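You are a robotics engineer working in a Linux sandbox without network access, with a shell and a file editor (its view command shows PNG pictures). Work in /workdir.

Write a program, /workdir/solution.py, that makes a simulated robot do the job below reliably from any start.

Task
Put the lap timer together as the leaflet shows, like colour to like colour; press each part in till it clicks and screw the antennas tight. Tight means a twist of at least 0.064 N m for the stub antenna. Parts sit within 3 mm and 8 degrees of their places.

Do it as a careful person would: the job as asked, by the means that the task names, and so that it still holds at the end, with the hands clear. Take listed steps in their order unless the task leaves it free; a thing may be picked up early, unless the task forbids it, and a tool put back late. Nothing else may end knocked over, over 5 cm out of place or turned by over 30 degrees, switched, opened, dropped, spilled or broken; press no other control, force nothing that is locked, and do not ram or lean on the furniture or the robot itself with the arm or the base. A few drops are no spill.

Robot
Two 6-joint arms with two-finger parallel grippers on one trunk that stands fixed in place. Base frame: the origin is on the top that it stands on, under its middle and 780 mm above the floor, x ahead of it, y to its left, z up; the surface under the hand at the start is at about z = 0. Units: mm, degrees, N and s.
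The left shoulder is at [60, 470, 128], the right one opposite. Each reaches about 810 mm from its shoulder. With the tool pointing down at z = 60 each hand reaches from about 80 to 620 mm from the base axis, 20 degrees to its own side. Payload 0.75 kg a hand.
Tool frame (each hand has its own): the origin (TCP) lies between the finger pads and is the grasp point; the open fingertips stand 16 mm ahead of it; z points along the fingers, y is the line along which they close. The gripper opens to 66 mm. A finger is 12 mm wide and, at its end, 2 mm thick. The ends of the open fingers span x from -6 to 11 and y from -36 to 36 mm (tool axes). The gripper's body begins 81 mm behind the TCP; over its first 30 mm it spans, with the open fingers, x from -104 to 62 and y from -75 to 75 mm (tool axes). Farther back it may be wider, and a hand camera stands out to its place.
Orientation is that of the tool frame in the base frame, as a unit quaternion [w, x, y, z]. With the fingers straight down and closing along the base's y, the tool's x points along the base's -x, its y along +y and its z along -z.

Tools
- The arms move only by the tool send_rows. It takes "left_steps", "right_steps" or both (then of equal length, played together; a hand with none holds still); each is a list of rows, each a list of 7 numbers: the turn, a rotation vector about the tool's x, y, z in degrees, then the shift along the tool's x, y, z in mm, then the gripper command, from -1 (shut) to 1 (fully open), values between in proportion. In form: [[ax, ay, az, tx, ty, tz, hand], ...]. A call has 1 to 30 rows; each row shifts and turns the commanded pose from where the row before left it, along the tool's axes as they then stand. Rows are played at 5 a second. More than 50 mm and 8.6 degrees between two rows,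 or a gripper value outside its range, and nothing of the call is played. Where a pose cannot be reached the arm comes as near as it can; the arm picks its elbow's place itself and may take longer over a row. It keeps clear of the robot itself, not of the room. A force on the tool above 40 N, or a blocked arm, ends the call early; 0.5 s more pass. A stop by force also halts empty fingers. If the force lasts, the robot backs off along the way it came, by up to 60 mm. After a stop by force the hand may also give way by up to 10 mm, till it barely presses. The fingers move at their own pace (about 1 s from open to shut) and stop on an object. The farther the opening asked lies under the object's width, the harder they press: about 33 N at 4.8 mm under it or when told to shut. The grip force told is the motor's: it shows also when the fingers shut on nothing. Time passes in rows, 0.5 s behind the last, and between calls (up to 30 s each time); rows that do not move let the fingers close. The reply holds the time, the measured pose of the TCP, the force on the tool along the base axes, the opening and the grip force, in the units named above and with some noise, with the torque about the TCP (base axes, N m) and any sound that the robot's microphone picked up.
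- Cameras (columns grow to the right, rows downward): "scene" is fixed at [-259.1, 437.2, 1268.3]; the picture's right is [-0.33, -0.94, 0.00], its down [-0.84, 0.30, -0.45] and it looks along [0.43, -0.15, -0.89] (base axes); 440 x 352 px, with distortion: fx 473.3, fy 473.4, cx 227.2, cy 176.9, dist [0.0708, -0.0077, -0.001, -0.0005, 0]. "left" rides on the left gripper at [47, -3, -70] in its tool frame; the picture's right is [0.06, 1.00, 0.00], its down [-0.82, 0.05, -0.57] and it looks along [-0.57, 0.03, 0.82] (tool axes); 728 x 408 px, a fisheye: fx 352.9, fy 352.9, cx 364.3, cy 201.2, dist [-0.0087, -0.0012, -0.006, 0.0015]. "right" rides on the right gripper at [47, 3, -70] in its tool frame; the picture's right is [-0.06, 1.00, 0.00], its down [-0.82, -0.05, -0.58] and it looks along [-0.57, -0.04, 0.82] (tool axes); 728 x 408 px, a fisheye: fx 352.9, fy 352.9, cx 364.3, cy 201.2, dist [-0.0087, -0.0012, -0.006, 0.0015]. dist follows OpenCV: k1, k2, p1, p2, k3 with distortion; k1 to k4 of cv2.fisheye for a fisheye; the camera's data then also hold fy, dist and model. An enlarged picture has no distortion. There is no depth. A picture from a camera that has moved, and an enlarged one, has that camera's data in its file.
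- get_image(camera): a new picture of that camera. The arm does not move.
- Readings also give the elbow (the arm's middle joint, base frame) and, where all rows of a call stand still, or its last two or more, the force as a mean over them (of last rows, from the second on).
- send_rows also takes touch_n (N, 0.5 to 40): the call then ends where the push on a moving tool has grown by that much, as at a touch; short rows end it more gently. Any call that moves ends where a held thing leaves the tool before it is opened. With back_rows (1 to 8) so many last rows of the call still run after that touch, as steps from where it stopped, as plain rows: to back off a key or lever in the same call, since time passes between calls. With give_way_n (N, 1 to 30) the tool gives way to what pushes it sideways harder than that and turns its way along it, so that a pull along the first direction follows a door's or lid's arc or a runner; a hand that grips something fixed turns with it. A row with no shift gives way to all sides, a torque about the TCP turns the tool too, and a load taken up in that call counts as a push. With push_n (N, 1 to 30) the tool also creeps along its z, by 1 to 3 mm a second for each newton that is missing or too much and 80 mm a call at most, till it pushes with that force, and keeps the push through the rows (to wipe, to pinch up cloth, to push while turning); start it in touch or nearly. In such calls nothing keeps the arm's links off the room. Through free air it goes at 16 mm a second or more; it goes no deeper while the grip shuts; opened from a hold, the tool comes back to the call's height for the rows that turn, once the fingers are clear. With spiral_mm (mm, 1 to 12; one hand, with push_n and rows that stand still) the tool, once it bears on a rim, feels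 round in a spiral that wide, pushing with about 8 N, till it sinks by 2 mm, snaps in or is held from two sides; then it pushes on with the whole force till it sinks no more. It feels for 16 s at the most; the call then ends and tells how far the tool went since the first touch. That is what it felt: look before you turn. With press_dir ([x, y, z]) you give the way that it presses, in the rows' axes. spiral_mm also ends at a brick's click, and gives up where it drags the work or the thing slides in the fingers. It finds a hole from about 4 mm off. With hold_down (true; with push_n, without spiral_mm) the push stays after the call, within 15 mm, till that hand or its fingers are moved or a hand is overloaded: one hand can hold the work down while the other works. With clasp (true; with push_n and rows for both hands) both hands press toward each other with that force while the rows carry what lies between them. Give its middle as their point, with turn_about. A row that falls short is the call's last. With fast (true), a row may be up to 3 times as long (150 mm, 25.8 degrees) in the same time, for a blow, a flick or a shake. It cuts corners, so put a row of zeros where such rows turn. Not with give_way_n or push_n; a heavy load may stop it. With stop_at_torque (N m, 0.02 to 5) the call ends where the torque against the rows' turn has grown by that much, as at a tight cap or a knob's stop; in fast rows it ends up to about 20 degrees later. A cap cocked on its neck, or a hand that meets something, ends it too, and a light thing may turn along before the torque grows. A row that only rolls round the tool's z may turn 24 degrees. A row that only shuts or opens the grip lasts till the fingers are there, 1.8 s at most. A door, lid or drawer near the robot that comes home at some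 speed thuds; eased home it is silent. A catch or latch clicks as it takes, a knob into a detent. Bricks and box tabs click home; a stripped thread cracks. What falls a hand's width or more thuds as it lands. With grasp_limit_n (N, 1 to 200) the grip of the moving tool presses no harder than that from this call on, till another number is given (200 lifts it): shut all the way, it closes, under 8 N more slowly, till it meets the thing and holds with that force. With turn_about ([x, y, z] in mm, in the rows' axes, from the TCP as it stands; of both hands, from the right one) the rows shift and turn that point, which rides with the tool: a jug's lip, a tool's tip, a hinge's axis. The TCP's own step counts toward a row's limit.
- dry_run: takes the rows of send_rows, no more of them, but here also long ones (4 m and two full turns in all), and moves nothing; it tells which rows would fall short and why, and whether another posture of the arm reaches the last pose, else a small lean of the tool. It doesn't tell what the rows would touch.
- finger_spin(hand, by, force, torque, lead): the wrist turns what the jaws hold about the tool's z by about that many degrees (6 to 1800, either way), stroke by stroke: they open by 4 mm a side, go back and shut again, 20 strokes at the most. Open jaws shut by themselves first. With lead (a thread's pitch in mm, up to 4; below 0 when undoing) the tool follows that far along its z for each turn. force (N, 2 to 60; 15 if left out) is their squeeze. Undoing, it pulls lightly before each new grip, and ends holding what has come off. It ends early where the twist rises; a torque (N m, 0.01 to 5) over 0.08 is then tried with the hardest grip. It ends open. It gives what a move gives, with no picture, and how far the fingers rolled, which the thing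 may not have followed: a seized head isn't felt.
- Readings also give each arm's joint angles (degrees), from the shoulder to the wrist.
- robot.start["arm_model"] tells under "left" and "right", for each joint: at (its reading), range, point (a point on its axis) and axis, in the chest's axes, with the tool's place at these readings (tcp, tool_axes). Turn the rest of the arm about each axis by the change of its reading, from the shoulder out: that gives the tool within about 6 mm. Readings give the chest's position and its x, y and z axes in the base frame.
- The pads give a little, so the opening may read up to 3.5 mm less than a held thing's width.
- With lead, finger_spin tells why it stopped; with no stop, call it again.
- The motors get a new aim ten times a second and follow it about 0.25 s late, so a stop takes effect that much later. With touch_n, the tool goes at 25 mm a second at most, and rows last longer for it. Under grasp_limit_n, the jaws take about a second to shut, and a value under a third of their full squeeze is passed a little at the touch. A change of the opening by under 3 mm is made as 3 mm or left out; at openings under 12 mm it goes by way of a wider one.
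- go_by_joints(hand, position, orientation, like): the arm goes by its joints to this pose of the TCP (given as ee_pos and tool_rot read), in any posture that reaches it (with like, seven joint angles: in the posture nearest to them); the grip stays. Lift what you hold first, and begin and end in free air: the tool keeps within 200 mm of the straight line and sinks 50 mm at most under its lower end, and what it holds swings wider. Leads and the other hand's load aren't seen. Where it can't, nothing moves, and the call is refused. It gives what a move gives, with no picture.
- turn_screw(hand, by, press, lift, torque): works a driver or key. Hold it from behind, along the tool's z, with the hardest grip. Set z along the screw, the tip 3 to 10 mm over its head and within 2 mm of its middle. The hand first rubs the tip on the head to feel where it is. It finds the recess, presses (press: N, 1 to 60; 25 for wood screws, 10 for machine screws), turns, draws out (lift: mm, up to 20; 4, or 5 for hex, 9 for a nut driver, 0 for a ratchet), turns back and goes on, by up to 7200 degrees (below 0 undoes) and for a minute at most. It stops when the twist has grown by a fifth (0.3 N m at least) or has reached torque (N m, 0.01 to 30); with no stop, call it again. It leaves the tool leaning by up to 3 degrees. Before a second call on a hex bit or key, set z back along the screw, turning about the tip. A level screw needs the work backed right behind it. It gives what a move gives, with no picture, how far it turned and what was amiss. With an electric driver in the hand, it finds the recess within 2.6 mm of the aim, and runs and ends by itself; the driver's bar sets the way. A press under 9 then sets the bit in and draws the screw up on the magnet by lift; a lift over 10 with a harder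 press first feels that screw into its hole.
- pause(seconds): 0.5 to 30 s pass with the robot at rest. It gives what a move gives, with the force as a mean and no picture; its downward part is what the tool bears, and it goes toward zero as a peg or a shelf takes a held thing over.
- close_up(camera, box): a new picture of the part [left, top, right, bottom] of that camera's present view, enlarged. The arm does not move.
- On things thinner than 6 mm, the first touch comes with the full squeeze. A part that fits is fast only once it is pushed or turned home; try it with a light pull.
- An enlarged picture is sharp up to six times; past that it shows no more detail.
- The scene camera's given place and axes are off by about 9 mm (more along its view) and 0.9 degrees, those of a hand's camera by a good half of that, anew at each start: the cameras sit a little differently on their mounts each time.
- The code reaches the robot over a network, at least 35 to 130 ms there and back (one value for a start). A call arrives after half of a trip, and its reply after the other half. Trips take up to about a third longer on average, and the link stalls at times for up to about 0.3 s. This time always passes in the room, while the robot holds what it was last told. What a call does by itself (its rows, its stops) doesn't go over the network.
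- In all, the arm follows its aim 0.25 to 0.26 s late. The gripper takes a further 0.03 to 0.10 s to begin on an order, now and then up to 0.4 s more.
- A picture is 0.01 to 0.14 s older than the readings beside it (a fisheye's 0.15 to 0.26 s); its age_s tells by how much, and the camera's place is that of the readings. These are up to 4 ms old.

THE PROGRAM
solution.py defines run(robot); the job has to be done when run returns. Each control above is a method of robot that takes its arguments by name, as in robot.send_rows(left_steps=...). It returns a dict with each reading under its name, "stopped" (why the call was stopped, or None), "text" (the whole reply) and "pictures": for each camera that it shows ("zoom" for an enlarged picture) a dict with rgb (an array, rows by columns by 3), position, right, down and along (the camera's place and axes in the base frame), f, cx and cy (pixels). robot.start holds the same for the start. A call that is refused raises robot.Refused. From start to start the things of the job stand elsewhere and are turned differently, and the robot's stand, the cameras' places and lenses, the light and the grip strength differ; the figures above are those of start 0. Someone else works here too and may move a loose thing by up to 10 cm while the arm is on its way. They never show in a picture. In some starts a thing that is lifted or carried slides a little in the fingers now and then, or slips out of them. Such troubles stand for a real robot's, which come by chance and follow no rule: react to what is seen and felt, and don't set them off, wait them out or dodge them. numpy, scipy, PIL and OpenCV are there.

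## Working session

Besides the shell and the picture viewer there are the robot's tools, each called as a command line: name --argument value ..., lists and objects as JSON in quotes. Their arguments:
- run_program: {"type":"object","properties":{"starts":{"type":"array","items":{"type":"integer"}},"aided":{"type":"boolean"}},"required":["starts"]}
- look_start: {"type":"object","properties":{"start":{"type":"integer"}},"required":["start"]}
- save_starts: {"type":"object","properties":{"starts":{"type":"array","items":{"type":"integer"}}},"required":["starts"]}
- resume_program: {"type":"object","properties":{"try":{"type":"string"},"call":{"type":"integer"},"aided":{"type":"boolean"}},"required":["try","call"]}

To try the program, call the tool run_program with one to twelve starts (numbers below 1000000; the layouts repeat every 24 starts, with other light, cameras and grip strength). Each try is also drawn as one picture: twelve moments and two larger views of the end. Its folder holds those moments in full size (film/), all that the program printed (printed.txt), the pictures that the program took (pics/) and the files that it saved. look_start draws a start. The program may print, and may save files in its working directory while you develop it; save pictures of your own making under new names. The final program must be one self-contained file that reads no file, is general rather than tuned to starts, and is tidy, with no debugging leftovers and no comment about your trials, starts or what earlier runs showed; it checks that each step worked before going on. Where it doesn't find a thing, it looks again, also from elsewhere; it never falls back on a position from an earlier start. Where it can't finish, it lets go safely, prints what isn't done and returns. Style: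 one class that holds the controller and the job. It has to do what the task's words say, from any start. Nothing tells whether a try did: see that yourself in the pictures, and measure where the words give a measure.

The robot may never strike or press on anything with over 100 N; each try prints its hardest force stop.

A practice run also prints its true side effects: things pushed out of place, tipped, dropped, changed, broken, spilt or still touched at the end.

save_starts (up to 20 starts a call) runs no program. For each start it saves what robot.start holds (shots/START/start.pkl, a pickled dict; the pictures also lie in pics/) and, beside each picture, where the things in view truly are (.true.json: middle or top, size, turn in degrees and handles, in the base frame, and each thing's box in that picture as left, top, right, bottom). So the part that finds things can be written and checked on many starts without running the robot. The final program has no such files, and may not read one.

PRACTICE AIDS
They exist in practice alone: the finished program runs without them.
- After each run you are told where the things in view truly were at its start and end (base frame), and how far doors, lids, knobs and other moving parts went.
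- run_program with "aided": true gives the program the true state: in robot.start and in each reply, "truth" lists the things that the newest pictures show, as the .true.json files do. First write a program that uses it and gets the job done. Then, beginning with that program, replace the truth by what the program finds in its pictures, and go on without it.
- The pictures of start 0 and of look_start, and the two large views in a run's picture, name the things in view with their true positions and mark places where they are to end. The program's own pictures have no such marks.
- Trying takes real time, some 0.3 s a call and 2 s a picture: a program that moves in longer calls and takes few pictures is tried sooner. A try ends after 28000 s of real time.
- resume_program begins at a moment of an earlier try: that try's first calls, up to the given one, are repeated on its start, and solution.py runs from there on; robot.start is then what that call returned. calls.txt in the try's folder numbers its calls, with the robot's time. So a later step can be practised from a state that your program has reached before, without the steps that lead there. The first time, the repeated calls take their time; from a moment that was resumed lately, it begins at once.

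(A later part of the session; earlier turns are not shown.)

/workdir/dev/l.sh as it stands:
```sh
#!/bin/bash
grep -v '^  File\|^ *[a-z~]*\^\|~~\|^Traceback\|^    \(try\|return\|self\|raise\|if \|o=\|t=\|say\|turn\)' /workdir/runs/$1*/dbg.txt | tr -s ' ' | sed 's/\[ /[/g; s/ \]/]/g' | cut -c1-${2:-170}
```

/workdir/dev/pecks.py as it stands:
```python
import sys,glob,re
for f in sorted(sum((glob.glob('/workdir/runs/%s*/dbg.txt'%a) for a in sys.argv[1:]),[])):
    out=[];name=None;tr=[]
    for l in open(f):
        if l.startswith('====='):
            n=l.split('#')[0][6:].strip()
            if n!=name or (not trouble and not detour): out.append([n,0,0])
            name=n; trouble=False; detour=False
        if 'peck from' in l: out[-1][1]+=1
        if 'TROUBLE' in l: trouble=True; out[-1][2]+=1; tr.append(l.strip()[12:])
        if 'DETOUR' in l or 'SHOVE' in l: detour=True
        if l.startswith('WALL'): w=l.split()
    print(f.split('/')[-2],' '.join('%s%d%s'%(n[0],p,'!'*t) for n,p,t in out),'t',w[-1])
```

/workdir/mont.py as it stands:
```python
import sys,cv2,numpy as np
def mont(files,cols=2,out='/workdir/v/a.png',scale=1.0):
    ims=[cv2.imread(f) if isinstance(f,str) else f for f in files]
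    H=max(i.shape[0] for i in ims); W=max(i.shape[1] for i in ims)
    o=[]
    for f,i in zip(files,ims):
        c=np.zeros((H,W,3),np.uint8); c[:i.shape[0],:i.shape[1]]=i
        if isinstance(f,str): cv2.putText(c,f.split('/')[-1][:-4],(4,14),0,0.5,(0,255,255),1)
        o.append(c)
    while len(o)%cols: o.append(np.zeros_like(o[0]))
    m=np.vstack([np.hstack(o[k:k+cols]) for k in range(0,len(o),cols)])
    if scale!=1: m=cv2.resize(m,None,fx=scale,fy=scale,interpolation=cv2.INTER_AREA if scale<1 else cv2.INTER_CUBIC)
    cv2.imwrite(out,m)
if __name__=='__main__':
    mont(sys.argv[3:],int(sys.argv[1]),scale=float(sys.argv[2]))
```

run_program --starts '[72,51,55,81,58,60,62,66,67,92,69,94]'

```text
start 72: the program ran to its end; ended at 1099 s after 738 calls; force stops 0; side effects: none; picture: runs/049_start72/film.png
truly, at the start (base frame, mm): red receiver card middle [207.0, 48.0, 24.0], turned -91.0 degrees; yellow receiver card middle [209.0, 140.0, 24.0], turned -91.0 degrees; green receiver card middle [206.0, 2.0, 24.0], turned -91.0 degrees; blue receiver card middle [208.0, 94.0, 24.0], turned -91.0 degrees; processor card middle [254.0, 112.0, 24.0], turned -91.0 degrees; round beeper middle [148.0, -3.0, 11.0], turned 21.0 degrees; purple cell middle [345.0, 155.0, 22.0], turned 111.0 degrees; purple cell middle [166.0, 174.0, 9.0], turned -117.0 degrees; timer hood middle [314.0, 584.0, 32.0], turned 0.0 degrees; stub antenna middle [369.0, 137.0, 39.0], turned -91.0 degrees; stub antenna middle [368.0, 91.0, 39.0], turned -91.0 degrees; stub antenna middle [367.0, 45.0, 39.0], turned -91.0 degrees; stub antenna middle [366.0, -1.0, 39.0], turned -91.0 degrees; timer parts rack middle [286.0, 69.0, 10.0], turned -91.0 degrees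; anticlockwise spare propeller middle [482.0, -191.0, 4.0], turned -90.0 degrees; flight battery middle [367.0, -250.0, 19.0], turned -90.0 degrees
truly, at the end (base frame, mm): red receiver card middle [297.0, 356.0, 32.0], turned -88.0 degrees; yellow receiver card middle [299.0, 318.0, 32.0], turned -87.0 degrees; green receiver card middle [302.0, 280.0, 32.0], turned -86.0 degrees; blue receiver card middle [304.0, 242.0, 31.0], turned -86.0 degrees; processor card middle [264.0, 323.0, 31.0], turned -87.0 degrees; round beeper middle [271.0, 246.0, 23.0], turned 10.0 degrees; purple cell middle [228.0, 333.0, 23.0], turned -87.0 degrees; purple cell middle [233.0, 256.0, 23.0], turned -86.0 degrees; timer hood middle [265.0, 297.0, 43.0], turned -87.0 degrees; stub antenna middle [340.0, 367.0, 63.0], turned -65.0 degrees; stub antenna middle [343.0, 323.0, 63.0], turned -98.0 degrees; stub antenna middle [346.0, 279.0, 63.0], turned -101.0 degrees; stub antenna middle [348.0, 236.0, 63.0], turned -100.0 degrees; spare motor middle [312.0, -453.0, 20.0], turned -35.0 degrees; spare motor middle [305.0, -497.0, 20.0], turned -110.0 degrees; flight battery middle [367.0, -350.0, 19.0], turned -90.0 degrees
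The lap timer is put together.

start 51: the program ran to its end; ended at 456 s after 320 calls; force stops 1, the hardest at 48 N; side effects: none; picture: runs/049_start51/film.png
truly, at the start (base frame, mm): red receiver card middle [193.0, 42.0, 24.0], turned -90.0 degrees; yellow receiver card middle [193.0, 134.0, 24.0], turned -90.0 degrees; green receiver card middle [193.0, -4.0, 24.0], turned -90.0 degrees; blue receiver card middle [193.0, 88.0, 24.0], turned -90.0 degrees; processor card middle [239.0, 107.0, 24.0], turned -90.0 degrees; round beeper middle [173.0, 225.0, 11.0], turned -142.0 degrees; purple cell middle [436.0, 25.0, 9.0], turned 46.0 degrees; purple cell middle [149.0, 311.0, 9.0], turned -76.0 degrees; timer hood middle [327.0, 484.0, 32.0], turned -167.0 degrees; stub antenna middle [353.0, 134.0, 39.0], turned -90.0 degrees; stub antenna middle [353.0, 88.0, 39.0], turned -90.0 degrees; stub antenna middle [353.0, 42.0, 39.0], turned -90.0 degrees; stub antenna middle [353.0, -4.0, 39.0], turned -90.0 degrees; timer leaflet middle [560.0, 374.0, 133.0], turned -94.0 degrees; timer base middle [297.0, 290.0, 18.0], turned -90.0 degrees; timer parts rack middle [272.0, 65.0, 10.0], turned -90.0 degrees
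truly, at the end (base frame, mm): red receiver card middle [315.0, 348.0, 31.0], turned -90.0 degrees; yellow receiver card middle [315.0, 310.0, 31.0], turned -90.0 degrees; green receiver card middle [314.0, 271.0, 32.0], turned -91.0 degrees; blue receiver card middle [314.0, 234.0, 31.0], turned -90.0 degrees; processor card middle [280.0, 318.0, 31.0], turned -90.0 degrees; round beeper middle [280.0, 241.0, 30.0], turned -156.0 degrees; purple cell middle [436.0, 25.0, 9.0], turned 46.0 degrees; purple cell middle [149.0, 311.0, 9.0], turned -76.0 degrees; timer hood middle [327.0, 484.0, 32.0], turned -167.0 degrees; stub antenna middle [353.0, 134.0, 39.0], turned -90.0 degrees; stub antenna middle [353.0, 88.0, 39.0], turned -90.0 degrees; stub antenna middle [353.0, 42.0, 39.0], turned -90.0 degrees; stub antenna middle [353.0, -3.0, 39.0], turned -90.0 degrees; spare motor middle [311.0, -453.0, 20.0], turned -35.0 degrees; spare motor middle [305.0, -497.0, 20.0], turned -110.0 degrees; timer leaflet middle [560.0, 374.0, 133.0], turned -94.0 degrees
Trouble: the beeper is not where it was.
Trouble: the beeper did not click.
Trouble: the beeper is not where it was.
Trouble: the beeper was not found.
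Trouble: the beeper was not found.
Trouble: the beeper was not found.
Trouble: the beeper was not found.
Trouble: the beeper was not found.
Not fitted: beeper, cell, cell, hood, antenna, antenna, antenna, antenna.

start 55: the program ran to its end; ended at 585 s after 432 calls; force stops 0; side effects: none; picture: runs/049_start55/film.png
truly, at the start (base frame, mm): red receiver card middle [156.0, 67.0, 24.0], turned -94.0 degrees; yellow receiver card middle [162.0, 159.0, 24.0], turned -94.0 degrees; green receiver card middle [153.0, 21.0, 24.0], turned -94.0 degrees; blue receiver card middle [159.0, 113.0, 24.0], turned -94.0 degrees; processor card middle [205.0, 129.0, 24.0], turned -94.0 degrees; round beeper middle [422.0, 69.0, 11.0], turned -178.0 degrees; purple cell middle [158.0, 318.0, 9.0], turned 110.0 degrees; purple cell middle [397.0, 136.0, 9.0], turned -101.0 degrees; timer hood middle [254.0, 513.0, 32.0], turned -79.0 degrees; stub antenna middle [321.0, 149.0, 39.0], turned -94.0 degrees; stub antenna middle [318.0, 103.0, 39.0], turned -94.0 degrees; stub antenna middle [316.0, 57.0, 39.0], turned -94.0 degrees; stub antenna middle [313.0, 11.0, 39.0], turned -94.0 degrees; charger start key middle [501.0, -473.0, 42.0], slid to -0.0 (shut 0.0, open 2.0); charger mode dial middle [509.0, -534.0, 49.0], turned to 0.0 degrees (shut 0.0, open 270.0); charging tile middle [409.0, -498.0, 3.0], turned -90.0 degrees
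truly, at the end (base frame, mm): red receiver card middle [310.0, 352.0, 32.0], turned -92.0 degrees; yellow receiver card middle [310.0, 314.0, 31.0], turned -91.0 degrees; green receiver card middle [308.0, 276.0, 32.0], turned -91.0 degrees; blue receiver card middle [307.0, 238.0, 31.0], turned -91.0 degrees; processor card middle [275.0, 323.0, 31.0], turned -91.0 degrees; round beeper middle [276.0, 245.0, 23.0], turned -148.0 degrees; purple cell middle [150.0, 379.0, 9.0], turned 78.0 degrees; purple cell middle [240.0, 336.0, 23.0], turned -92.0 degrees; timer hood middle [254.0, 513.0, 32.0], turned -79.0 degrees; stub antenna middle [321.0, 149.0, 39.0], turned -94.0 degrees; stub antenna middle [318.0, 103.0, 39.0], turned -94.0 degrees; stub antenna middle [315.0, 57.0, 39.0], turned -94.0 degrees; stub antenna middle [312.0, 11.0, 39.0], turned -94.0 degrees; spare motor middle [312.0, -453.0, 20.0], turned -35.0 degrees; spare motor middle [305.0, -497.0, 20.0], turned -110.0 degrees; flight battery middle [367.0, -350.0, 19.0], turned -90.0 degrees
truly, parts that move: charger start key slides from 0 (shut) to 2 (open) mm: -0 at the start, -0 to -0 on the way, -0 at the end; charger mode dial turns from 0 (shut) to 270 (open) degrees: 0 at the start, 0 to 0 on the way, 0 at the end
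Trouble: the cell is not where it was.
Trouble: the cell slipped out of the fingers.
Trouble: the cell was not found.
Trouble: the cell was not found.
Trouble: the cell was not found.
Trouble: the cell was not found.
Trouble: the cell was not found.
Trouble: the cell was not found.
Not fitted: cell, hood, antenna, antenna, antenna, antenna.

start 81: the program ran to its end; ended at 1024 s after 661 calls; force stops 0; side effects: none; picture: runs/049_start81/film.png
truly, at the start (base frame, mm): red receiver card middle [206.0, 44.0, 24.0], turned -88.0 degrees; yellow receiver card middle [202.0, 136.0, 24.0], turned -88.0 degrees; green receiver card middle [208.0, -2.0, 24.0], turned -88.0 degrees; blue receiver card middle [204.0, 90.0, 24.0], turned -88.0 degrees; processor card middle [249.0, 111.0, 24.0], turned -88.0 degrees; round beeper middle [165.0, 247.0, 11.0], turned 121.0 degrees; purple cell middle [446.0, 8.0, 9.0], turned -175.0 degrees; purple cell middle [355.0, -36.0, 9.0], turned 1.0 degrees; timer hood middle [307.0, 544.0, 32.0], turned -105.0 degrees; stub antenna middle [362.0, 143.0, 39.0], turned -88.0 degrees; stub antenna middle [364.0, 97.0, 39.0], turned -88.0 degrees; stub antenna middle [366.0, 51.0, 39.0], turned -88.0 degrees; stub antenna middle [368.0, 5.0, 39.0], turned -88.0 degrees; timer base middle [297.0, 290.0, 18.0], turned -90.0 degrees; timer parts rack middle [284.0, 71.0, 10.0], turned -88.0 degrees; flight battery middle [367.0, -250.0, 19.0], turned -90.0 degrees
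truly, at the end (base frame, mm): red receiver card middle [304.0, 355.0, 32.0], turned -91.0 degrees; yellow receiver card middle [306.0, 317.0, 32.0], turned -89.0 degrees; green receiver card middle [306.0, 279.0, 32.0], turned -88.0 degrees; blue receiver card middle [307.0, 241.0, 31.0], turned -88.0 degrees; processor card middle [271.0, 324.0, 31.0], turned -88.0 degrees; round beeper middle [275.0, 246.0, 23.0], turned -113.0 degrees; purple cell middle [237.0, 257.0, 23.0], turned -88.0 degrees; purple cell middle [235.0, 335.0, 23.0], turned -89.0 degrees; timer hood middle [271.0, 297.0, 43.0], turned -88.0 degrees; stub antenna middle [348.0, 365.0, 63.0], turned -69.0 degrees; stub antenna middle [349.0, 322.0, 63.0], turned -96.0 degrees; stub antenna middle [350.0, 278.0, 63.0], turned -103.0 degrees; stub antenna middle [352.0, 234.0, 63.0], turned -129.0 degrees; timer leaflet middle [526.0, 406.0, 133.0], turned -95.0 degrees; spare motor middle [311.0, -453.0, 20.0], turned -35.0 degrees; spare motor middle [305.0, -497.0, 20.0], turned -110.0 degrees
Trouble: the beeper is not where it was.
The lap timer is put together.

start 58: the program ran to its end; ended at 1009 s after 692 calls; force stops 0; side effects: none; picture: runs/049_start58/film.png
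truly, at the start (base frame, mm): red receiver card middle [210.0, 62.0, 24.0], turned -96.0 degrees; yellow receiver card middle [220.0, 154.0, 24.0], turned -96.0 degrees; green receiver card middle [206.0, 17.0, 24.0], turned -96.0 degrees; blue receiver card middle [215.0, 108.0, 24.0], turned -96.0 degrees; processor card middle [262.0, 123.0, 24.0], turned -96.0 degrees; round beeper middle [155.0, 71.0, 11.0], turned -9.0 degrees; purple cell middle [163.0, 259.0, 9.0], turned 156.0 degrees; purple cell middle [307.0, 28.0, 22.0], turned -96.0 degrees; timer hood middle [290.0, 527.0, 32.0], turned -117.0 degrees; stub antenna middle [379.0, 138.0, 39.0], turned -96.0 degrees; stub antenna middle [374.0, 92.0, 39.0], turned -96.0 degrees; stub antenna middle [370.0, 47.0, 39.0], turned -96.0 degrees; stub antenna middle [365.0, 1.0, 39.0], turned -96.0 degrees; charger start key middle [501.0, -473.0, 42.0], slid to -0.0 (shut 0.0, open 2.0); charger mode dial middle [509.0, -534.0, 49.0], turned to 0.0 degrees (shut 0.0, open 270.0); charging tile middle [409.0, -498.0, 3.0], turned -90.0 degrees
truly, at the end (base frame, mm): red receiver card middle [308.0, 357.0, 32.0], turned -92.0 degrees; yellow receiver card middle [307.0, 319.0, 32.0], turned -91.0 degrees; green receiver card middle [306.0, 281.0, 31.0], turned -91.0 degrees; blue receiver card middle [305.0, 243.0, 31.0], turned -91.0 degrees; processor card middle [272.0, 328.0, 31.0], turned -91.0 degrees; round beeper middle [274.0, 250.0, 23.0], turned 20.0 degrees; purple cell middle [237.0, 340.0, 23.0], turned -90.0 degrees; purple cell middle [236.0, 262.0, 23.0], turned -91.0 degrees; timer hood middle [271.0, 301.0, 43.0], turned -91.0 degrees; stub antenna middle [351.0, 365.0, 63.0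], turned -53.0 degrees; stub antenna middle [351.0, 321.0, 63.0], turned -83.0 degrees; stub antenna middle [350.0, 277.0, 63.0], turned -150.0 degrees; stub antenna middle [349.0, 233.0, 63.0], turned -119.0 degrees; spare motor middle [312.0, -453.0, 20.0], turned -35.0 degrees; flight battery middle [367.0, -350.0, 19.0], turned -90.0 degrees; spare motor middle [305.0, -497.0, 20.0], turned -110.0 degrees
truly, parts that move: charger start key slides from 0 (shut) to 2 (open) mm: -0 at the start, -0 to -0 on the way, -0 at the end; charger mode dial turns from 0 (shut) to 270 (open) degrees: 0 at the start, 0 to 0 on the way, 0 at the end
Trouble: the cell is not where it was.
The lap timer is put together.

start 60: the program ran to its end; ended at 1006 s after 674 calls; force stops 0; side effects: none; picture: runs/049_start60/film.png
truly, at the start (base frame, mm): red receiver card middle [181.0, 64.0, 24.0], turned -97.0 degrees; yellow receiver card middle [191.0, 155.0, 24.0], turned -97.0 degrees; green receiver card middle [175.0, 18.0, 24.0], turned -97.0 degrees; blue receiver card middle [186.0, 110.0, 24.0], turned -97.0 degrees; processor card middle [233.0, 123.0, 24.0], turned -97.0 degrees; round beeper middle [493.0, 49.0, 11.0], turned 167.0 degrees; purple cell middle [288.0, 123.0, 22.0], turned -97.0 degrees; purple cell middle [291.0, -35.0, 18.0], turned -83.0 degrees; timer hood middle [234.0, 498.0, 32.0], turned -96.0 degrees; stub antenna middle [350.0, 137.0, 39.0], turned -97.0 degrees; stub antenna middle [345.0, 91.0, 39.0], turned -97.0 degrees; stub antenna middle [340.0, 45.0, 39.0], turned -97.0 degrees; stub antenna middle [334.0, 0.0, 39.0], turned -97.0 degrees; charger start key middle [501.0, -473.0, 42.0],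 slid to -0.0 (shut 0.0, open 2.0); charger mode dial middle [509.0, -534.0, 49.0], turned to 0.0 degrees (shut 0.0, open 270.0); orange battery's plug middle [541.0, -534.0, 66.0], turned -90.0 degrees
truly, at the end (base frame, mm): red receiver card middle [304.0, 360.0, 32.0], turned -90.0 degrees; yellow receiver card middle [305.0, 322.0, 31.0], turned -89.0 degrees; green receiver card middle [306.0, 284.0, 32.0], turned -89.0 degrees; blue receiver card middle [306.0, 246.0, 31.0], turned -89.0 degrees; processor card middle [271.0, 329.0, 31.0], turned -90.0 degrees; round beeper middle [274.0, 251.0, 23.0], turned 140.0 degrees; purple cell middle [236.0, 263.0, 23.0], turned -90.0 degrees; purple cell middle [235.0, 341.0, 23.0], turned -88.0 degrees; timer hood middle [270.0, 302.0, 43.0], turned -89.0 degrees; stub antenna middle [349.0, 369.0, 63.0], turned -73.0 degrees; stub antenna middle [349.0, 325.0, 63.0], turned -119.0 degrees; stub antenna middle [350.0, 281.0, 63.0], turned -111.0 degrees; stub antenna middle [350.0, 237.0, 63.0], turned -152.0 degrees; timer leaflet middle [528.0, 350.0, 133.0], turned -81.0 degrees; spare motor middle [312.0, -453.0, 20.0], turned -35.0 degrees; spare motor middle [305.0, -497.0, 20.0], turned -110.0 degrees
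truly, parts that move: charger start key slides from 0 (shut) to 2 (open) mm: -0 at the start, -0 to -0 on the way, -0 at the end; charger mode dial turns from 0 (shut) to 270 (open) degrees: 0 at the start, 0 to 0 on the way, 0 at the end
The lap timer is put together.

start 62: the program ran to its end; ended at 1024 s after 641 calls; force stops 0; side effects: none; picture: runs/049_start62/film.png
truly, at the start (base frame, mm): red receiver card middle [193.0, 42.0, 24.0], turned -90.0 degrees; yellow receiver card middle [193.0, 134.0, 24.0], turned -90.0 degrees; green receiver card middle [193.0, -4.0, 24.0], turned -90.0 degrees; blue receiver card middle [193.0, 88.0, 24.0], turned -90.0 degrees; processor card middle [239.0, 107.0, 24.0], turned -90.0 degrees; round beeper middle [147.0, 84.0, 11.0], turned 4.0 degrees; purple cell middle [154.0, 185.0, 9.0], turned 179.0 degrees; purple cell middle [231.0, -44.0, 18.0], turned 93.0 degrees; timer hood middle [397.0, 521.0, 32.0], turned -114.0 degrees; stub antenna middle [353.0, 134.0, 39.0], turned -90.0 degrees; stub antenna middle [353.0, 88.0, 39.0], turned -90.0 degrees; stub antenna middle [353.0, 42.0, 39.0], turned -90.0 degrees; stub antenna middle [353.0, -4.0, 39.0], turned -90.0 degrees; timer parts rack middle [272.0, 65.0, 10.0], turned -90.0 degrees; timer base middle [297.0, 290.0, 18.0], turned -90.0 degrees; timer leaflet middle [550.0, 186.0, 133.0], turned -95.0 degrees
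truly, at the end (base frame, mm): red receiver card middle [308.0, 355.0, 32.0], turned -91.0 degrees; yellow receiver card middle [308.0, 317.0, 31.0], turned -90.0 degrees; green receiver card middle [308.0, 279.0, 32.0], turned -90.0 degrees; blue receiver card middle [308.0, 241.0, 32.0], turned -90.0 degrees; processor card middle [274.0, 325.0, 31.0], turned -90.0 degrees; round beeper middle [275.0, 247.0, 23.0], turned 6.0 degrees; purple cell middle [238.0, 260.0, 23.0], turned -91.0 degrees; purple cell middle [238.0, 338.0, 23.0], turned -90.0 degrees; timer hood middle [273.0, 298.0, 43.0], turned -91.0 degrees; stub antenna middle [352.0, 364.0, 63.0], turned -67.0 degrees; stub antenna middle [352.0, 320.0, 63.0], turned -131.0 degrees; stub antenna middle [352.0, 276.0, 63.0], turned -102.0 degrees; stub antenna middle [351.0, 232.0, 63.0], turned -137.0 degrees; spare motor middle [311.0, -453.0, 20.0], turned -35.0 degrees; spare motor middle [305.0, -497.0, 20.0], turned -110.0 degrees; flight battery middle [367.0, -350.0, 19.0], turned -90.0 degrees
Trouble: the cell is not where it was.
The lap timer is put together.

start 66: the program ran to its end; ended at 1004 s after 672 calls; force stops 0; side effects: none; picture: runs/049_start66/film.png
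truly, at the start (base frame, mm): red receiver card middle [164.0, 45.0, 24.0], turned -91.0 degrees; yellow receiver card middle [166.0, 137.0, 24.0], turned -91.0 degrees; green receiver card middle [164.0, -1.0, 24.0], turned -91.0 degrees; blue receiver card middle [165.0, 91.0, 24.0], turned -91.0 degrees; processor card middle [211.0, 109.0, 24.0], turned -91.0 degrees; round beeper middle [410.0, 228.0, 11.0], turned 167.0 degrees; purple cell middle [149.0, 267.0, 9.0], turned 40.0 degrees; purple cell middle [309.0, -53.0, 9.0], turned 174.0 degrees; timer hood middle [298.0, 511.0, 32.0], turned -51.0 degrees; stub antenna middle [326.0, 134.0, 39.0], turned -91.0 degrees; stub antenna middle [325.0, 88.0, 39.0], turned -91.0 degrees; stub antenna middle [324.0, 42.0, 39.0], turned -91.0 degrees; stub antenna middle [324.0, -4.0, 39.0], turned -91.0 degrees; charger start key middle [501.0, -473.0, 42.0], slid to -0.0 (shut 0.0, open 2.0); charger mode dial middle [509.0, -534.0, 49.0], turned to 0.0 degrees (shut 0.0, open 270.0); charging tile middle [409.0, -498.0, 3.0], turned -90.0 degrees
truly, at the end (base frame, mm): yellow receiver card middle [310.0, 317.0, 31.0], turned -93.0 degrees; blue receiver card middle [307.0, 241.0, 32.0], turned -92.0 degrees; processor card middle [276.0, 327.0, 31.0], turned -93.0 degrees; round beeper middle [275.0, 249.0, 23.0], turned -53.0 degrees; purple cell middle [241.0, 340.0, 23.0], turned -93.0 degrees; purple cell middle [238.0, 262.0, 23.0], turned -93.0 degrees; timer hood middle [275.0, 300.0, 43.0], turned -93.0 degrees; stub antenna middle [357.0, 362.0, 63.0], turned -53.0 degrees; stub antenna middle [355.0, 318.0, 63.0], turned -157.0 degrees; stub antenna middle [353.0, 274.0, 63.0], turned -85.0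 degrees; stub antenna middle [351.0, 230.0, 63.0], turned -139.0 degrees; spare motor middle [312.0, -453.0, 20.0], turned -35.0 degrees; spare motor middle [305.0, -497.0, 20.0], turned -110.0 degrees; flight battery middle [367.0, -350.0, 19.0], turned -90.0 degrees; teal battery's plug middle [367.0, -392.0, 5.0], turned -90.0 degrees; spare parts tray middle [277.0, -505.0, 9.0], turned -90.0 degrees
truly, parts that move: charger start key slides from 0 (shut) to 2 (open) mm: -0 at the start, -0 to -0 on the way, -0 at the end; charger mode dial turns from 0 (shut) to 270 (open) degrees: 0 at the start, 0 to 0 on the way, 0 at the end
The lap timer is put together.

start 67: the program ran to its end; ended at 1084 s after 696 calls; force stops 0; side effects: none; picture: runs/049_start67/film.png
truly, at the start (base frame, mm): red receiver card middle [243.0, 42.0, 24.0], turned -90.0 degrees; yellow receiver card middle [243.0, 134.0, 24.0], turned -90.0 degrees; green receiver card middle [243.0, -4.0, 24.0], turned -90.0 degrees; blue receiver card middle [243.0, 88.0, 24.0], turned -90.0 degrees; processor card middle [289.0, 107.0, 24.0], turned -90.0 degrees; round beeper middle [470.0, 43.0, 11.0], turned -174.0 degrees; purple cell middle [194.0, 119.0, 9.0], turned -103.0 degrees; purple cell middle [459.0, 167.0, 9.0], turned 98.0 degrees; timer hood middle [355.0, 489.0, 32.0], turned 148.0 degrees; stub antenna middle [403.0, 134.0, 39.0], turned -90.0 degrees; stub antenna middle [403.0, 88.0, 39.0], turned -90.0 degrees; stub antenna middle [403.0, 42.0, 39.0], turned -90.0 degrees; stub antenna middle [403.0, -4.0, 39.0], turned -90.0 degrees; timer parts rack middle [322.0, 65.0, 10.0], turned -90.0 degrees; timer base middle [347.0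, 290.0, 18.0], turned -90.0 degrees; flight battery middle [417.0, -250.0, 19.0], turned -90.0 degrees
truly, at the end (base frame, mm): red receiver card middle [355.0, 355.0, 31.0], turned -89.0 degrees; yellow receiver card middle [355.0, 317.0, 32.0], turned -90.0 degrees; green receiver card middle [356.0, 279.0, 32.0], turned -89.0 degrees; blue receiver card middle [357.0, 241.0, 31.0], turned -89.0 degrees; processor card middle [321.0, 324.0, 31.0], turned -89.0 degrees; round beeper middle [325.0, 247.0, 23.0], turned -157.0 degrees; purple cell middle [285.0, 336.0, 23.0], turned -89.0 degrees; purple cell middle [286.0, 258.0, 23.0], turned -89.0 degrees; timer hood middle [321.0, 297.0, 43.0], turned 91.0 degrees; stub antenna middle [398.0, 365.0, 63.0], turned -104.0 degrees; stub antenna middle [399.0, 321.0, 63.0], turned -131.0 degrees; stub antenna middle [400.0, 277.0, 63.0], turned -86.0 degrees; stub antenna middle [401.0, 233.0, 63.0], turned -136.0 degrees; spare motor middle [361.0, -453.0, 20.0], turned -35.0 degrees; spare motor middle [355.0, -497.0, 20.0], turned -110.0 degrees; spare arm middle [289.0, -505.0, 5.0], turned -90.0 degrees
The lap timer is put together.

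start 92: the program ran to its end; ended at 990 s after 654 calls; force stops 0; side effects: none; picture: runs/049_start92/film.png
truly, at the start (base frame, mm): red receiver card middle [154.0, 67.0, 24.0], turned -89.0 degrees; yellow receiver card middle [153.0, 159.0, 24.0], turned -89.0 degrees; green receiver card middle [155.0, 21.0, 24.0], turned -89.0 degrees; blue receiver card middle [154.0, 113.0, 24.0], turned -89.0 degrees; processor card middle [199.0, 132.0, 24.0], turned -89.0 degrees; round beeper middle [526.0, 30.0, 11.0], turned 121.0 degrees; purple cell middle [253.0, 139.0, 22.0], turned -89.0 degrees; purple cell middle [255.0, 43.0, 22.0], turned -89.0 degrees; timer hood middle [317.0, 504.0, 32.0], turned -148.0 degrees; stub antenna middle [313.0, 161.0, 39.0], turned -89.0 degrees; stub antenna middle [314.0, 115.0, 39.0], turned -89.0 degrees; stub antenna middle [314.0, 69.0, 39.0], turned -89.0 degrees; stub antenna middle [315.0, 23.0, 39.0], turned -89.0 degrees; charger start key middle [501.0, -473.0, 42.0], slid to -0.0 (shut 0.0, open 2.0); charger mode dial middle [509.0, -534.0, 49.0], turned to 0.0 degrees (shut 0.0, open 270.0); charging tile middle [409.0, -498.0, 3.0], turned -90.0 degrees
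truly, at the end (base frame, mm): yellow receiver card middle [308.0, 316.0, 32.0], turned -89.0 degrees; blue receiver card middle [309.0, 240.0, 32.0], turned -88.0 degrees; processor card middle [273.0, 323.0, 31.0], turned -89.0 degrees; purple cell middle [237.0, 335.0, 23.0], turned -89.0 degrees; purple cell middle [239.0, 257.0, 23.0], turned -88.0 degrees; timer hood middle [273.0, 296.0, 43.0], turned 91.0 degrees; stub antenna middle [351.0, 364.0, 63.0], turned -92.0 degrees; stub antenna middle [352.0, 320.0, 63.0], turned -140.0 degrees; stub antenna middle [353.0, 276.0, 63.0], turned -149.0 degrees; stub antenna middle [354.0, 232.0, 63.0], turned -134.0 degrees; spare motor middle [312.0, -453.0, 20.0], turned -35.0 degrees; spare motor middle [305.0, -497.0, 20.0], turned -110.0 degrees; flight battery middle [367.0, -350.0, 19.0], turned -90.0 degrees; teal battery's plug middle [367.0, -392.0, 5.0], turned -90.0 degrees; spare parts tray middle [277.0, -505.0, 9.0], turned -90.0 degrees; spare arm middle [267.0, -505.0, 5.0], turned -90.0 degrees
truly, parts that move: charger start key slides from 0 (shut) to 2 (open) mm: -0 at the start, -0 to -0 on the way, -0 at the end; charger mode dial turns from 0 (shut) to 270 (open) degrees: 0 at the start, 0 to 0 on the way, 0 at the end
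The lap timer is put together.

start 69: the program ran to its end; ended at 1051 s after 684 calls; force stops 0; side effects: none; picture: runs/049_start69/film.png
truly, at the start (base frame, mm): red receiver card middle [208.0, 49.0, 24.0], turned -87.0 degrees; yellow receiver card middle [203.0, 141.0, 24.0], turned -87.0 degrees; green receiver card middle [211.0, 3.0, 24.0], turned -87.0 degrees; blue receiver card middle [206.0, 95.0, 24.0], turned -87.0 degrees; processor card middle [250.0, 116.0, 24.0], turned -87.0 degrees; round beeper middle [154.0, 234.0, 11.0], turned 70.0 degrees; purple cell middle [442.0, 24.0, 9.0], turned -99.0 degrees; purple cell middle [156.0, 94.0, 9.0], turned -91.0 degrees; timer hood middle [298.0, 543.0, 32.0], turned -76.0 degrees; stub antenna middle [363.0, 149.0, 39.0], turned -87.0 degrees; stub antenna middle [365.0, 104.0, 39.0], turned -87.0 degrees; stub antenna middle [368.0, 58.0, 39.0], turned -87.0 degrees; stub antenna middle [370.0, 12.0, 39.0], turned -87.0 degrees; timer parts rack middle [285.0, 76.0, 10.0], turned -87.0 degrees; timer base middle [297.0, 290.0, 18.0], turned -90.0 degrees; timer leaflet middle [575.0, 314.0, 133.0], turned -74.0 degrees
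truly, at the end (base frame, mm): red receiver card middle [305.0, 357.0, 31.0], turned -89.0 degrees; yellow receiver card middle [305.0, 319.0, 32.0], turned -90.0 degrees; green receiver card middle [305.0, 281.0, 32.0], turned -89.0 degrees; blue receiver card middle [305.0, 243.0, 31.0], turned -90.0 degrees; processor card middle [270.0, 326.0, 31.0], turned -90.0 degrees; round beeper middle [273.0, 249.0, 23.0], turned 98.0 degrees; purple cell middle [234.0, 338.0, 23.0], turned -89.0 degrees; purple cell middle [235.0, 260.0, 23.0], turned -90.0 degrees; timer hood middle [270.0, 300.0, 43.0], turned -90.0 degrees; stub antenna middle [348.0, 366.0, 63.0], turned -60.0 degrees; stub antenna middle [349.0, 322.0, 63.0], turned -138.0 degrees; stub antenna middle [349.0, 278.0, 63.0], turned -100.0 degrees; stub antenna middle [349.0, 234.0, 63.0], turned -149.0 degrees; spare motor middle [312.0, -453.0, 20.0], turned -35.0 degrees; spare motor middle [305.0, -497.0, 20.0], turned -110.0 degrees; flight battery middle [367.0, -350.0, 19.0], turned -90.0 degrees
The lap timer is put together.

start 94: the program ran to its end; ended at 1054 s after 710 calls; force stops 0; side effects: none; picture: runs/049_start94/film.png
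truly, at the start (base frame, mm): red receiver card middle [261.0, 65.0, 24.0], turned -92.0 degrees; yellow receiver card middle [264.0, 157.0, 24.0], turned -92.0 degrees; green receiver card middle [259.0, 19.0, 24.0], turned -92.0 degrees; blue receiver card middle [262.0, 111.0, 24.0], turned -92.0 degrees; processor card middle [309.0, 128.0, 24.0], turned -92.0 degrees; round beeper middle [564.0, 86.0, 11.0], turned -19.0 degrees; purple cell middle [335.0, 413.0, 9.0], turned -33.0 degrees; purple cell middle [199.0, 109.0, 9.0], turned 79.0 degrees; timer hood middle [325.0, 532.0, 32.0], turned -179.0 degrees; stub antenna middle [424.0, 150.0, 39.0], turned -92.0 degrees; stub antenna middle [422.0, 104.0, 39.0], turned -92.0 degrees; stub antenna middle [420.0, 58.0, 39.0], turned -92.0 degrees; stub antenna middle [418.0, 12.0, 39.0], turned -92.0 degrees; spare motor middle [355.0, -497.0, 20.0], turned -110.0 degrees; spare motor middle [362.0, -453.0, 20.0], turned -35.0 degrees; spare motor middle [357.0, -540.0, 20.0], turned -90.0 degrees
truly, at the end (base frame, mm): red receiver card middle [361.0, 350.0, 31.0], turned -92.0 degrees; yellow receiver card middle [360.0, 312.0, 31.0], turned -92.0 degrees; green receiver card middle [358.0, 274.0, 31.0], turned -91.0 degrees; blue receiver card middle [358.0, 236.0, 32.0], turned -91.0 degrees; processor card middle [326.0, 321.0, 31.0], turned -92.0 degrees; purple cell middle [290.0, 334.0, 23.0], turned -91.0 degrees; purple cell middle [288.0, 256.0, 23.0], turned -93.0 degrees; timer hood middle [324.0, 294.0, 43.0], turned 88.0 degrees; stub antenna middle [405.0, 357.0, 63.0], turned -62.0 degrees; stub antenna middle [404.0, 313.0, 63.0], turned -93.0 degrees; stub antenna middle [402.0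, 269.0, 63.0], turned -129.0 degrees; stub antenna middle [401.0, 225.0, 63.0], turned -106.0 degrees; spare motor middle [362.0, -453.0, 20.0], turned -35.0 degrees; spare motor middle [355.0, -497.0, 20.0], turned -110.0 degrees; spare arm middle [289.0, -505.0, 5.0], turned -90.0 degrees; spare arm middle [317.0, -505.0, 5.0], turned -90.0 degrees
The lap timer is put together.
```

```bash
cd /workdir/dev; python3 pecks.py 049; ./l.sh 049_start51 190 | awk '/===== beeper/{f=1} f' | head -90
```

```text
049_start51 r1 y1 g1 b1 p1 b1!!!!!!!! t 455.9
049_start55 r1 y4 g2 b1 p1 b1 c1 c0!!!!!!!! t 585.1
049_start58 r2 y1 g1 b1 p1 b1 c1! c1 h1 a1 a1 a2 a1 t 1009.2
049_start60 r1 y1 g1 b1 p1 b2 c1 c1 h1 a4 a1 a1 a1 t 1005.6
049_start62 r1 y1 g1 b1 p1 b1 c1! c2 h1 a1 a1 a1 a1 t 1023.9
049_start66 r1 y1 g2 b1 p1 b1 c1 c1 h1 a1 a1 a1 a1 t 1003.8
049_start67 r1 y1 g1 b4 p1 b1 c1 c1 h1 a2 a1 a1 a1 t 1083.7
049_start69 r1 y2 g1 b1 p2 b1 c1 c1 h1 a1 a2 a1 a2 t 1051.4
049_start72 r1 y1 g1 b1 p1 b1 c1 c1 h2 a5 a1 a3 a1 t 1099.4
049_start81 r1 y1 g1 b1 p1 b2! c2 h1 a1 a1 a1 a1 t 1024.2
049_start92 r1 y1 g1 b1 p1 b2 c1 c1 h1 a1 a1 a1 a2 t 989.9
049_start94 r1 y1 g1 b6 p1 b1 c2 c2 h1 a1 a2 a1 a1 t 1053.8
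===== beeper #164 p46
 grip cost 3 tool [173.2 230.8 24.9 0. 0. -30.1] open 42 0.5s
 travelled 4s #167 t 226.4 tool [173.9 230.1 110.7 -0.5 -0.8 -30.1] F [0.15, -0.33, 2.96] T [0.21, 0.04, -0.02] w 41.9 elb 476.1
 p46 base 0.66 239 [298.1 291.7 -0.8] lean [-0.5 -1.1] rise -1.2 
 p46 rack 0.87 357 [272.7 67.9 -1.4] lean [-0.4 -1.3] rise -0.9 
 p47 seek beeper 0.92 [175.4 228. -0.2 0. 0. -0.6] 3s
 grip cost 3 tool [176.2 227.5 25.8 0. 0. -30.6] open 42 0.5s
 travelled 2s #170 t 229.8 tool [176. 227.6 108.6 0.1 0.3 -30.7] F [-2.03, 3.86, -1.73] T [-0.18, -0.15, -0.05] w 41.9 elb 469.0
 p48 sight 0.31/178 0.18/181 None
TROUBLE the beeper is not where it was
===== beeper #173 p49
 travelled 2s #174 t 235.4 tool [176.2 228. 200.3 -0.1 -0.1 -34.5] F [0.26, -0.55, -2.94] T [-0.2, -0.12, 0.04] w 65.7 elb 493.0
 p49 base 0.71 420 [298.5 293.2 -0.7] lean [-0.4 -1.1] rise -1.5 
 p49 rack 0.83 434 [272.2 69.4 -0.7] lean [-0.5 -1.2] rise -1.5 
 p49 seek beeper 0.58 [84.7 238.9 -0.5 -0. -0. 0.8] 0s
 grip cost 70 tool [89. 236.5 24.2 6.1 23.5 -28.8] open 42 1.5s
 travelled 3s #176 t 239.0 tool [120.2 218.7 101.1 6.7 23.6 -29.2] F [0.57, -0.7, 2.51] T [0.19, 0.03, -0.07] w 41.9 elb 413.0
 p50 base 0.85 99 [298.5 289.5 -1.4] lean [-0.2 -1.3] rise -1.0 
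 p50 rack 0.81 474 [269.8 66.2 -1.1] lean [-0.5 -1.2] rise -1.0 
 p51 seek beeper 0.75 [81.2 238.3 -7.2 0. 0. 0.2] 1s
 grip cost 69 tool [85.6 235.8 17.5 6.2 23.5 -29.3] open 42 1.1s
 travelled 2s #179 t 242.0 tool [115.5 218.1 96. 6.3 23.4 -29.6] F [1.81, -3.62, 0.63] T [0.18, 0.03, -0.07] w 41.9 elb 413.0
 p52 sight 0.76/167 0.09/165 [81.5 237.7 -6.6 0.5 0.3 0.2]
 p53 sight 0.76/206 0.07/205 [82.1 237.2 -6.4 0. 0. 0.2]
 p54 sight 0.76/251 0.07/254 [81.8 237.1 -6.4 -0. -0.1 0.2]
 reached [-0.1 0.3 -0.2]
 grip #188 t 251.2 tool [86.3 234.5 18.2 6.1 23.7 -29.6] F [0.54, -1.96, -0.24] T [-0.06, 0.05, 0.04] w 20.5 elb 384.1
 travelled 5s #191 t 257.9 tool [275.4 157.7 89.8 28.3 10.7 -133.6] F [-2.33, 5.29, -0.69] T [-0.25, 0.03, -0.04] w 20.5 elb 347.0
 p55 base 0.82 351 [300.3 293.1 -1.1] lean [-1.8 -0.6] rise -0.5 
 held 0.68 0.68/13 [5.4 0.1 -24.5 -6.4 -23.7 29.5] miss [-5.7 -81.7 46.] h 46.0
 p56 base 0.78 327 [299.6 293.1 -0.6] lean [-0.9 -0.6] rise -1.4 
 held 0.00 0.00/1 [5.4 0.1 -24.5 -6.4 -23.7 29.5] miss [0.5 -0.4 30.1] h 30.1
 p57 base 0.79 277 [299.5 293.1 -0.6] lean [-0.9 -0.5] rise -1.5 
 held 0.00 0.00/1 [5.4 0.1 -24.5 -6.4 -23.7 29.5] miss [0.1 -0.3 13.9] h 13.9
 p58 base 0.78 255 [299.8 293.4 -0.6] lean [-0.9 -0.5] rise -1.3 
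 held 0.00 0.00/1 [5.4 0.1 -24.5 -6.4 -23.7 29.5] miss [-0.1 0.4 6.7] h 6.7
 peck from [-0.3 0.2 2.1] #200
 p59 base 0.76 222 [300. 293.1 -0.6] lean [-0.9 -0.4] rise -1.7 
 held 0.00 0.00/1 [5.4 0.1 -24.5 -6.4 -23.7 29.5] miss [-0.5 0.3 -3.9] h -3.9
 before #202 t 269.4 tool [281.7 239. 39.9 28.4 11.6 -133.1] F [0.3, -1.3, 2.7] T [0.16, 0.15, 0.1] w 20.5 elb 379.1
 ! call 203 ["stopped in row 11: touch"]
 pushed #204 t 273.8 tool [279.6 240.8 36.6 28.8 11.6 -133.6] F [-1.47, 2.96, 0.0] T [-0.15, -0.08, -0.17] w 20.5 elb 379.1
 p60 base 0.77 221 [300.1 293. -0.7] lean [-0.9 -0.4] rise -2.0 
 held 0.00 0.00/1 [5.4 0.1 -24.5 -6.4 -23.7 29.5] miss [-2.5 2.2 -7.5] h -7.5
PRESS HOME
 p61 base 0.74 188 [298.2 292.9 -1.] lean [-0.6 -0.7] rise -0.3 
 seat 0.63 66 [-16.4 -48.6 11.4 -3.2 -1.7 -105.4] off 3.8
 BEARS [-1.9, 1.5, 14.9] #212
 before #212 t 282.9 tool [280.1 240.4 57.4 -0. -0.4 -135.9] F [-1.9, 1.5, 14.9] T [0.17, 0.13, 0.04] w 0.0 elb 418.1
 ! call 213 ['stopped in row 10: the force on the tool passed its limit at 48 N (the readings are from after the stop)']
 pushed #213 t 285.4 tool [279.6 240.7 57.5 0.7 -1.8 -135.8] F [-2.1, 2.5, 0.7] T [-0.19, -0.08, 0.02] w 0.0 elb 421.9
TROUBLE the beeper did not click
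===== beeper #215 p62
 grip cost 9 tool [282.6 245.9 37.3 -2.9 1.3 -1.4] open 42 0.3s
 travelled 5s #217 t 295.0 tool [284.6 248.4 92.5 -2.8 1.5 -1.3] F [-0.04, -0.65, 3.02] T [0.16, 0.13, -0.03] w 42.2 elb 437.0
 p62 base 0.78 312 [297.2 292.7 -1.] lean [-0.6 -0.9] rise -0.2 
 p62 sight 0.16/44 0.65/26 None
TROUBLE the beeper is not where it was
===== beeper #219 p63
 travelled 2s #220 t 300.5 tool [280.8 245. 199.4 0.2 -0.2 -34.7] F [0.46, -0.72, -3.6] T [-0.2, -0.13, 0.01] w 66.0 elb 455.0
 p63 base 0.70 485 [296.9 293.7 -0.9] lean [-0.5 -1.1] rise -1.5 
 p63 rack 0.81 526 [270.7 70.7 -1.] lean [-0.6 -1.1] rise -1.3 
 p63 seek beeper 0.24 [347.1 309.8 20.7 -126.7 1.2 126.7] 0s
 travelled 3s #222 t 304.1 tool [279.9 244.5 202.9 -0.2 -0.2 34.6] F [0.35, -0.52, -2.79] T [-0.1, -0.2, 0.0] w 66.0 elb 455.9
 p64 base 0.72 509 [297. 292.4 -1.] lean [-0.5 -1.1] rise -1.6 
 p64 rack 0.65 558 [271. 69.9 -0.8] lean [-0.5 -1.1] rise -1.9 
 p64 seek beeper 0.52 [333.5 -7.7 25.6 -17.9 88.7 17.9] 1s
 travelled 4s #224 t 308.9 tool [280. 243.6 203.3 -0.3 -0.4 -69.4] F [1.38, -1.46, 1.35] T [0.06, 0.12, 0.01] w 66.0 elb 456.0
 p65 base 0.73 444 [297.4 292.8 -0.8] lean [-0.6 -1.1] rise -1.5 
 p65 rack 0.82 425 [271.1 70.8 -1.] lean [-0.6 -1.1] rise -1.6 
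 p65 seek beeper 0.00 None 0s
 travelled 2s #226 t 311.5 tool [301.1 288.7 199.6 -0. -0.1 -35.6] F [3.42, -2.95, 0.55] T [-0.11, -0.15, -0.02] w 66.0 elb 466.0
 p66 base 0.72 510 [296.4 292.3 -0.9] lean [-0.8 -1.3] rise -1.8 
 p66 rack 0.84 414 [270. 69.7 -1.] lean [-0.8 -1.3] rise -1.8 
 p66 seek beeper 0.00 None 0s
 travelled 2s #228 t 314.1 tool [197.7 164. 201.7 0.5 -0.4 -34.9] F [-2.43, 4.48, -2.97] T [-0.24, 0.0, 0.03] w 66.0 elb 432.0
 p67 base 0.76 463 [298.9 294.2 -1.] lean [-0.6 -0.7] rise -0.4 
 p67 rack 0.82 580 [271.5 69.7 -0.8] lean [-0.7 -0.8] rise -0.3 
 p67 seek beeper 0.25 [306.6 346.1 15.1 -38.8 40.2 80.3] 0s
 travelled 2s #230 t 316.9 tool [300.1 27.2 200.5 0. 0. -34.7] F [-4.28, 7.69, -3.25] T [-0.19, -0.12, -0.01] w 66.0 elb 282.9
 p68 base 0.59 370 [298.7 292.1 -0.5] lean [-0.5 -1.2] rise -2.0 multi 0.59 
 p68 rack 0.63 615 [274.2 69.1 -0.8] lean [-0.5 -1.3] rise -2.0 
 p68 seek beeper 0.31 [318.2 247.7 21.5 -18.6 88.6 18.7] 0s
 travelled 2s #232 t 320.1 tool [454.1 113.9 197.5 -13.7 -3. -34.3] F [-7.23, 6.26, -2.52] T [0.19, 0.12, 0.0] w 66.0 elb 344.0
 p69 base 1.00 0 [298.7 292.1 -0.5] lean [-0.3 -0.] rise 3.2 
 p69 rack 0.66 397 [272.2 71.7 -0.9] lean [-0.1 -0.5] rise 2.5 
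 p69 seek beeper 0.00 None 0s
 travelled 2s #234 t 322.4 tool [400.1 225.1 187.7 -1.3 -0.2 -35.4] F [6.46, -4.7, 1.72] T [-0.03, 0.07, -0.02] w 66.0 elb 399.0
 p70 base 0.63 389 [294.3 294.6 -0.8] lean [-0.9 -0.4] rise -2.9 
 p70 rack 0.64 458 [270.8 73.9 -0.5] lean [-0.7 -0.7] rise -3.2 
```

```bash
cd /workdir/dev && cat off.py | head -60
```

```text
"""offline harness: replays recorded survey pictures"""
import sys,pickle,json,glob,time
sys.path.insert(0,'/workdir')
from mont import mont
exec(''.join(open('/workdir/dev/'+f).read() for f in('p1_vision.py','p2_models.py','p3_job.py')))
np.set_printoptions(precision=1,suppress=True,linewidth=170)
def truth(n):
    T=json.load(open(glob.glob('/workdir/shots/%d/pics/*scene*.true.json'%(n%24))[0])); return T if isinstance(T,list) else T.get('things',T)
def picture(l): return dict(rgb=l['rgb'],right=l['told'][:3,0],down=l['told'][:3,1],along=l['told'][:3,2],position=l['told'][:3,3],f=l['f'],cx=l['centre'][0],cy=l['centre'][1])
class Fake:
    def __init__(s,n,log): s.start=pickle.load(open('/workdir/shots/%d/start.pkl'%n,'rb')); s.log=log; s.queue=[]
    def close_up(s,camera,box): return dict(pictures=dict(zoom=picture(s.log[s.queue.pop(0)])))
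def overlay(view,rgb,items,box=None,s=1,gain=1.3):
    x,y,w,h=box or (0,0,*view.size)
    im=cv2.resize(cv2.convertScaleAbs(rgb[y:y+h,x:x+w,::-1],alpha=gain),None,fx=s,fy=s,interpolation=cv2.INTER_CUBIC)
    for k,(M,p) in enumerate(items):
        m=outline(view,M,p,[t for i,t in enumerate(items) if i!=k])
        for q in (project(view,apply(p,m.points))-(x,y)+0.5)*s-0.5: cv2.circle(im,(int(q[0]*8),int(q[1]*8)),6,(255,255,0),-1,cv2.LINE_AA,3)
    return im
_logs={}
def getlog(run):
    if run not in _logs: _logs[run]=pickle.load(open(glob.glob('/workdir/runs/'+run+'*/log.pkl')[0],'rb'))
    return _logs[run]
def restore(run,i,state=None):
    """job, view, rgb as they were at look i (things as believed at look `state`)"""
    log=getlog(run); l=log[i]; j=LapTimerJob(Fake(0,[]))
    j.read,j.lean,j.rise,j.mount,j.gain,j.width=l['read'],l['lean'],l['rise'],l['mount'],l['gain'],l['width']
    j.hold=l.get('hold'); j.levels=[(j.read,j.lean,j.rise)]; j.reply=dict(j.reply); j.reply['left_joint angles']=l['q']
    T=log[i if state is None else state]['things']; items=[j.base,j.rack,*j.parts,*j.room]
    for it,(n,p,on) in zip(items,T):
        on=dict(hand=j.hand,base=j.base,rack=j.rack).get(on)
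        j.put(it,p,on if p is not None else None); it.seen_close=p
    rgb=np.ascontiguousarray(cv2.imdecode(l['pic']['rgb'],1)[...,::-1]); v=make_view(dict(l['pic'],rgb=rgb),j.gain)
    v.camera,v.fingers=j.tool@j.mount,shape(finger_solids(j.width)); return j,v,rgb
def draw(j,v,rgb,items,box=None,s=1,gain=1.3,label=''):
    x,y,w,h=box or (0,0,*v.size)
    im=cv2.resize(cv2.convertScaleAbs(rgb[y:y+h,x:x+w,::-1],alpha=gain),None,fx=s,fy=s,interpolation=cv2.INTER_CUBIC if s>=1 else cv2.INTER_AREA)
    for it in items:
        p=inv(v.camera)@j.pose_of(it); m=outline(v,j.whole(it),p,j.backdrop(v,it)); px=project(v,apply(p,m.points))
        if not len(px): continue
        o,st=match(v,m,px,2)
        for q,good in zip((px-(x,y)+0.5)*s-0.5,(st>0.5)&(abs(o)<1.5)): cv2.circle(im,(int(q[0]*8),int(q[1]*8)),6,(255,255,0) if good else (255,0,255),-1,cv2.LINE_AA,3)
    cv2.putText(im,label,(3,14),0,0.5,(0,255,255),1); return im
def sheet(ims,c=2):
    H=max(i.shape[0] for i in ims); W=max(i.shape[1] for i in ims); c=min(c,len(ims)); ims=list(ims)
    while len(ims)%c: ims.append(ims[0]*0)
    ims=[np.pad(i,((0,H-i.shape[0]),(0,W-i.shape[1]),(0,0))) for i in ims]
    cv2.imwrite('/workdir/v/a.png',np.vstack([np.hstack(ims[k:k+c]) for k in range(0,len(ims),c)]))
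def after(run,i,items=None,**k):
    """picture i with the outlines as they were believed after it had been used"""
    j,v,rgb=restore(run,i); j2,_,_=restore(run,i+1)
    j.lean,j.rise=j2.lean,j2.rise; j.base.pose=j2.base.pose; j.rack.pose=j2.rack.pose; v.camera=j.tool@j.mount
    if j2.held and j.held: j.held.pose=j2.held.pose
    return draw(j,v,rgb,items(j) if items else [j.base]+([j.held] if j.held else []),label='p%d'%i,**k)
```

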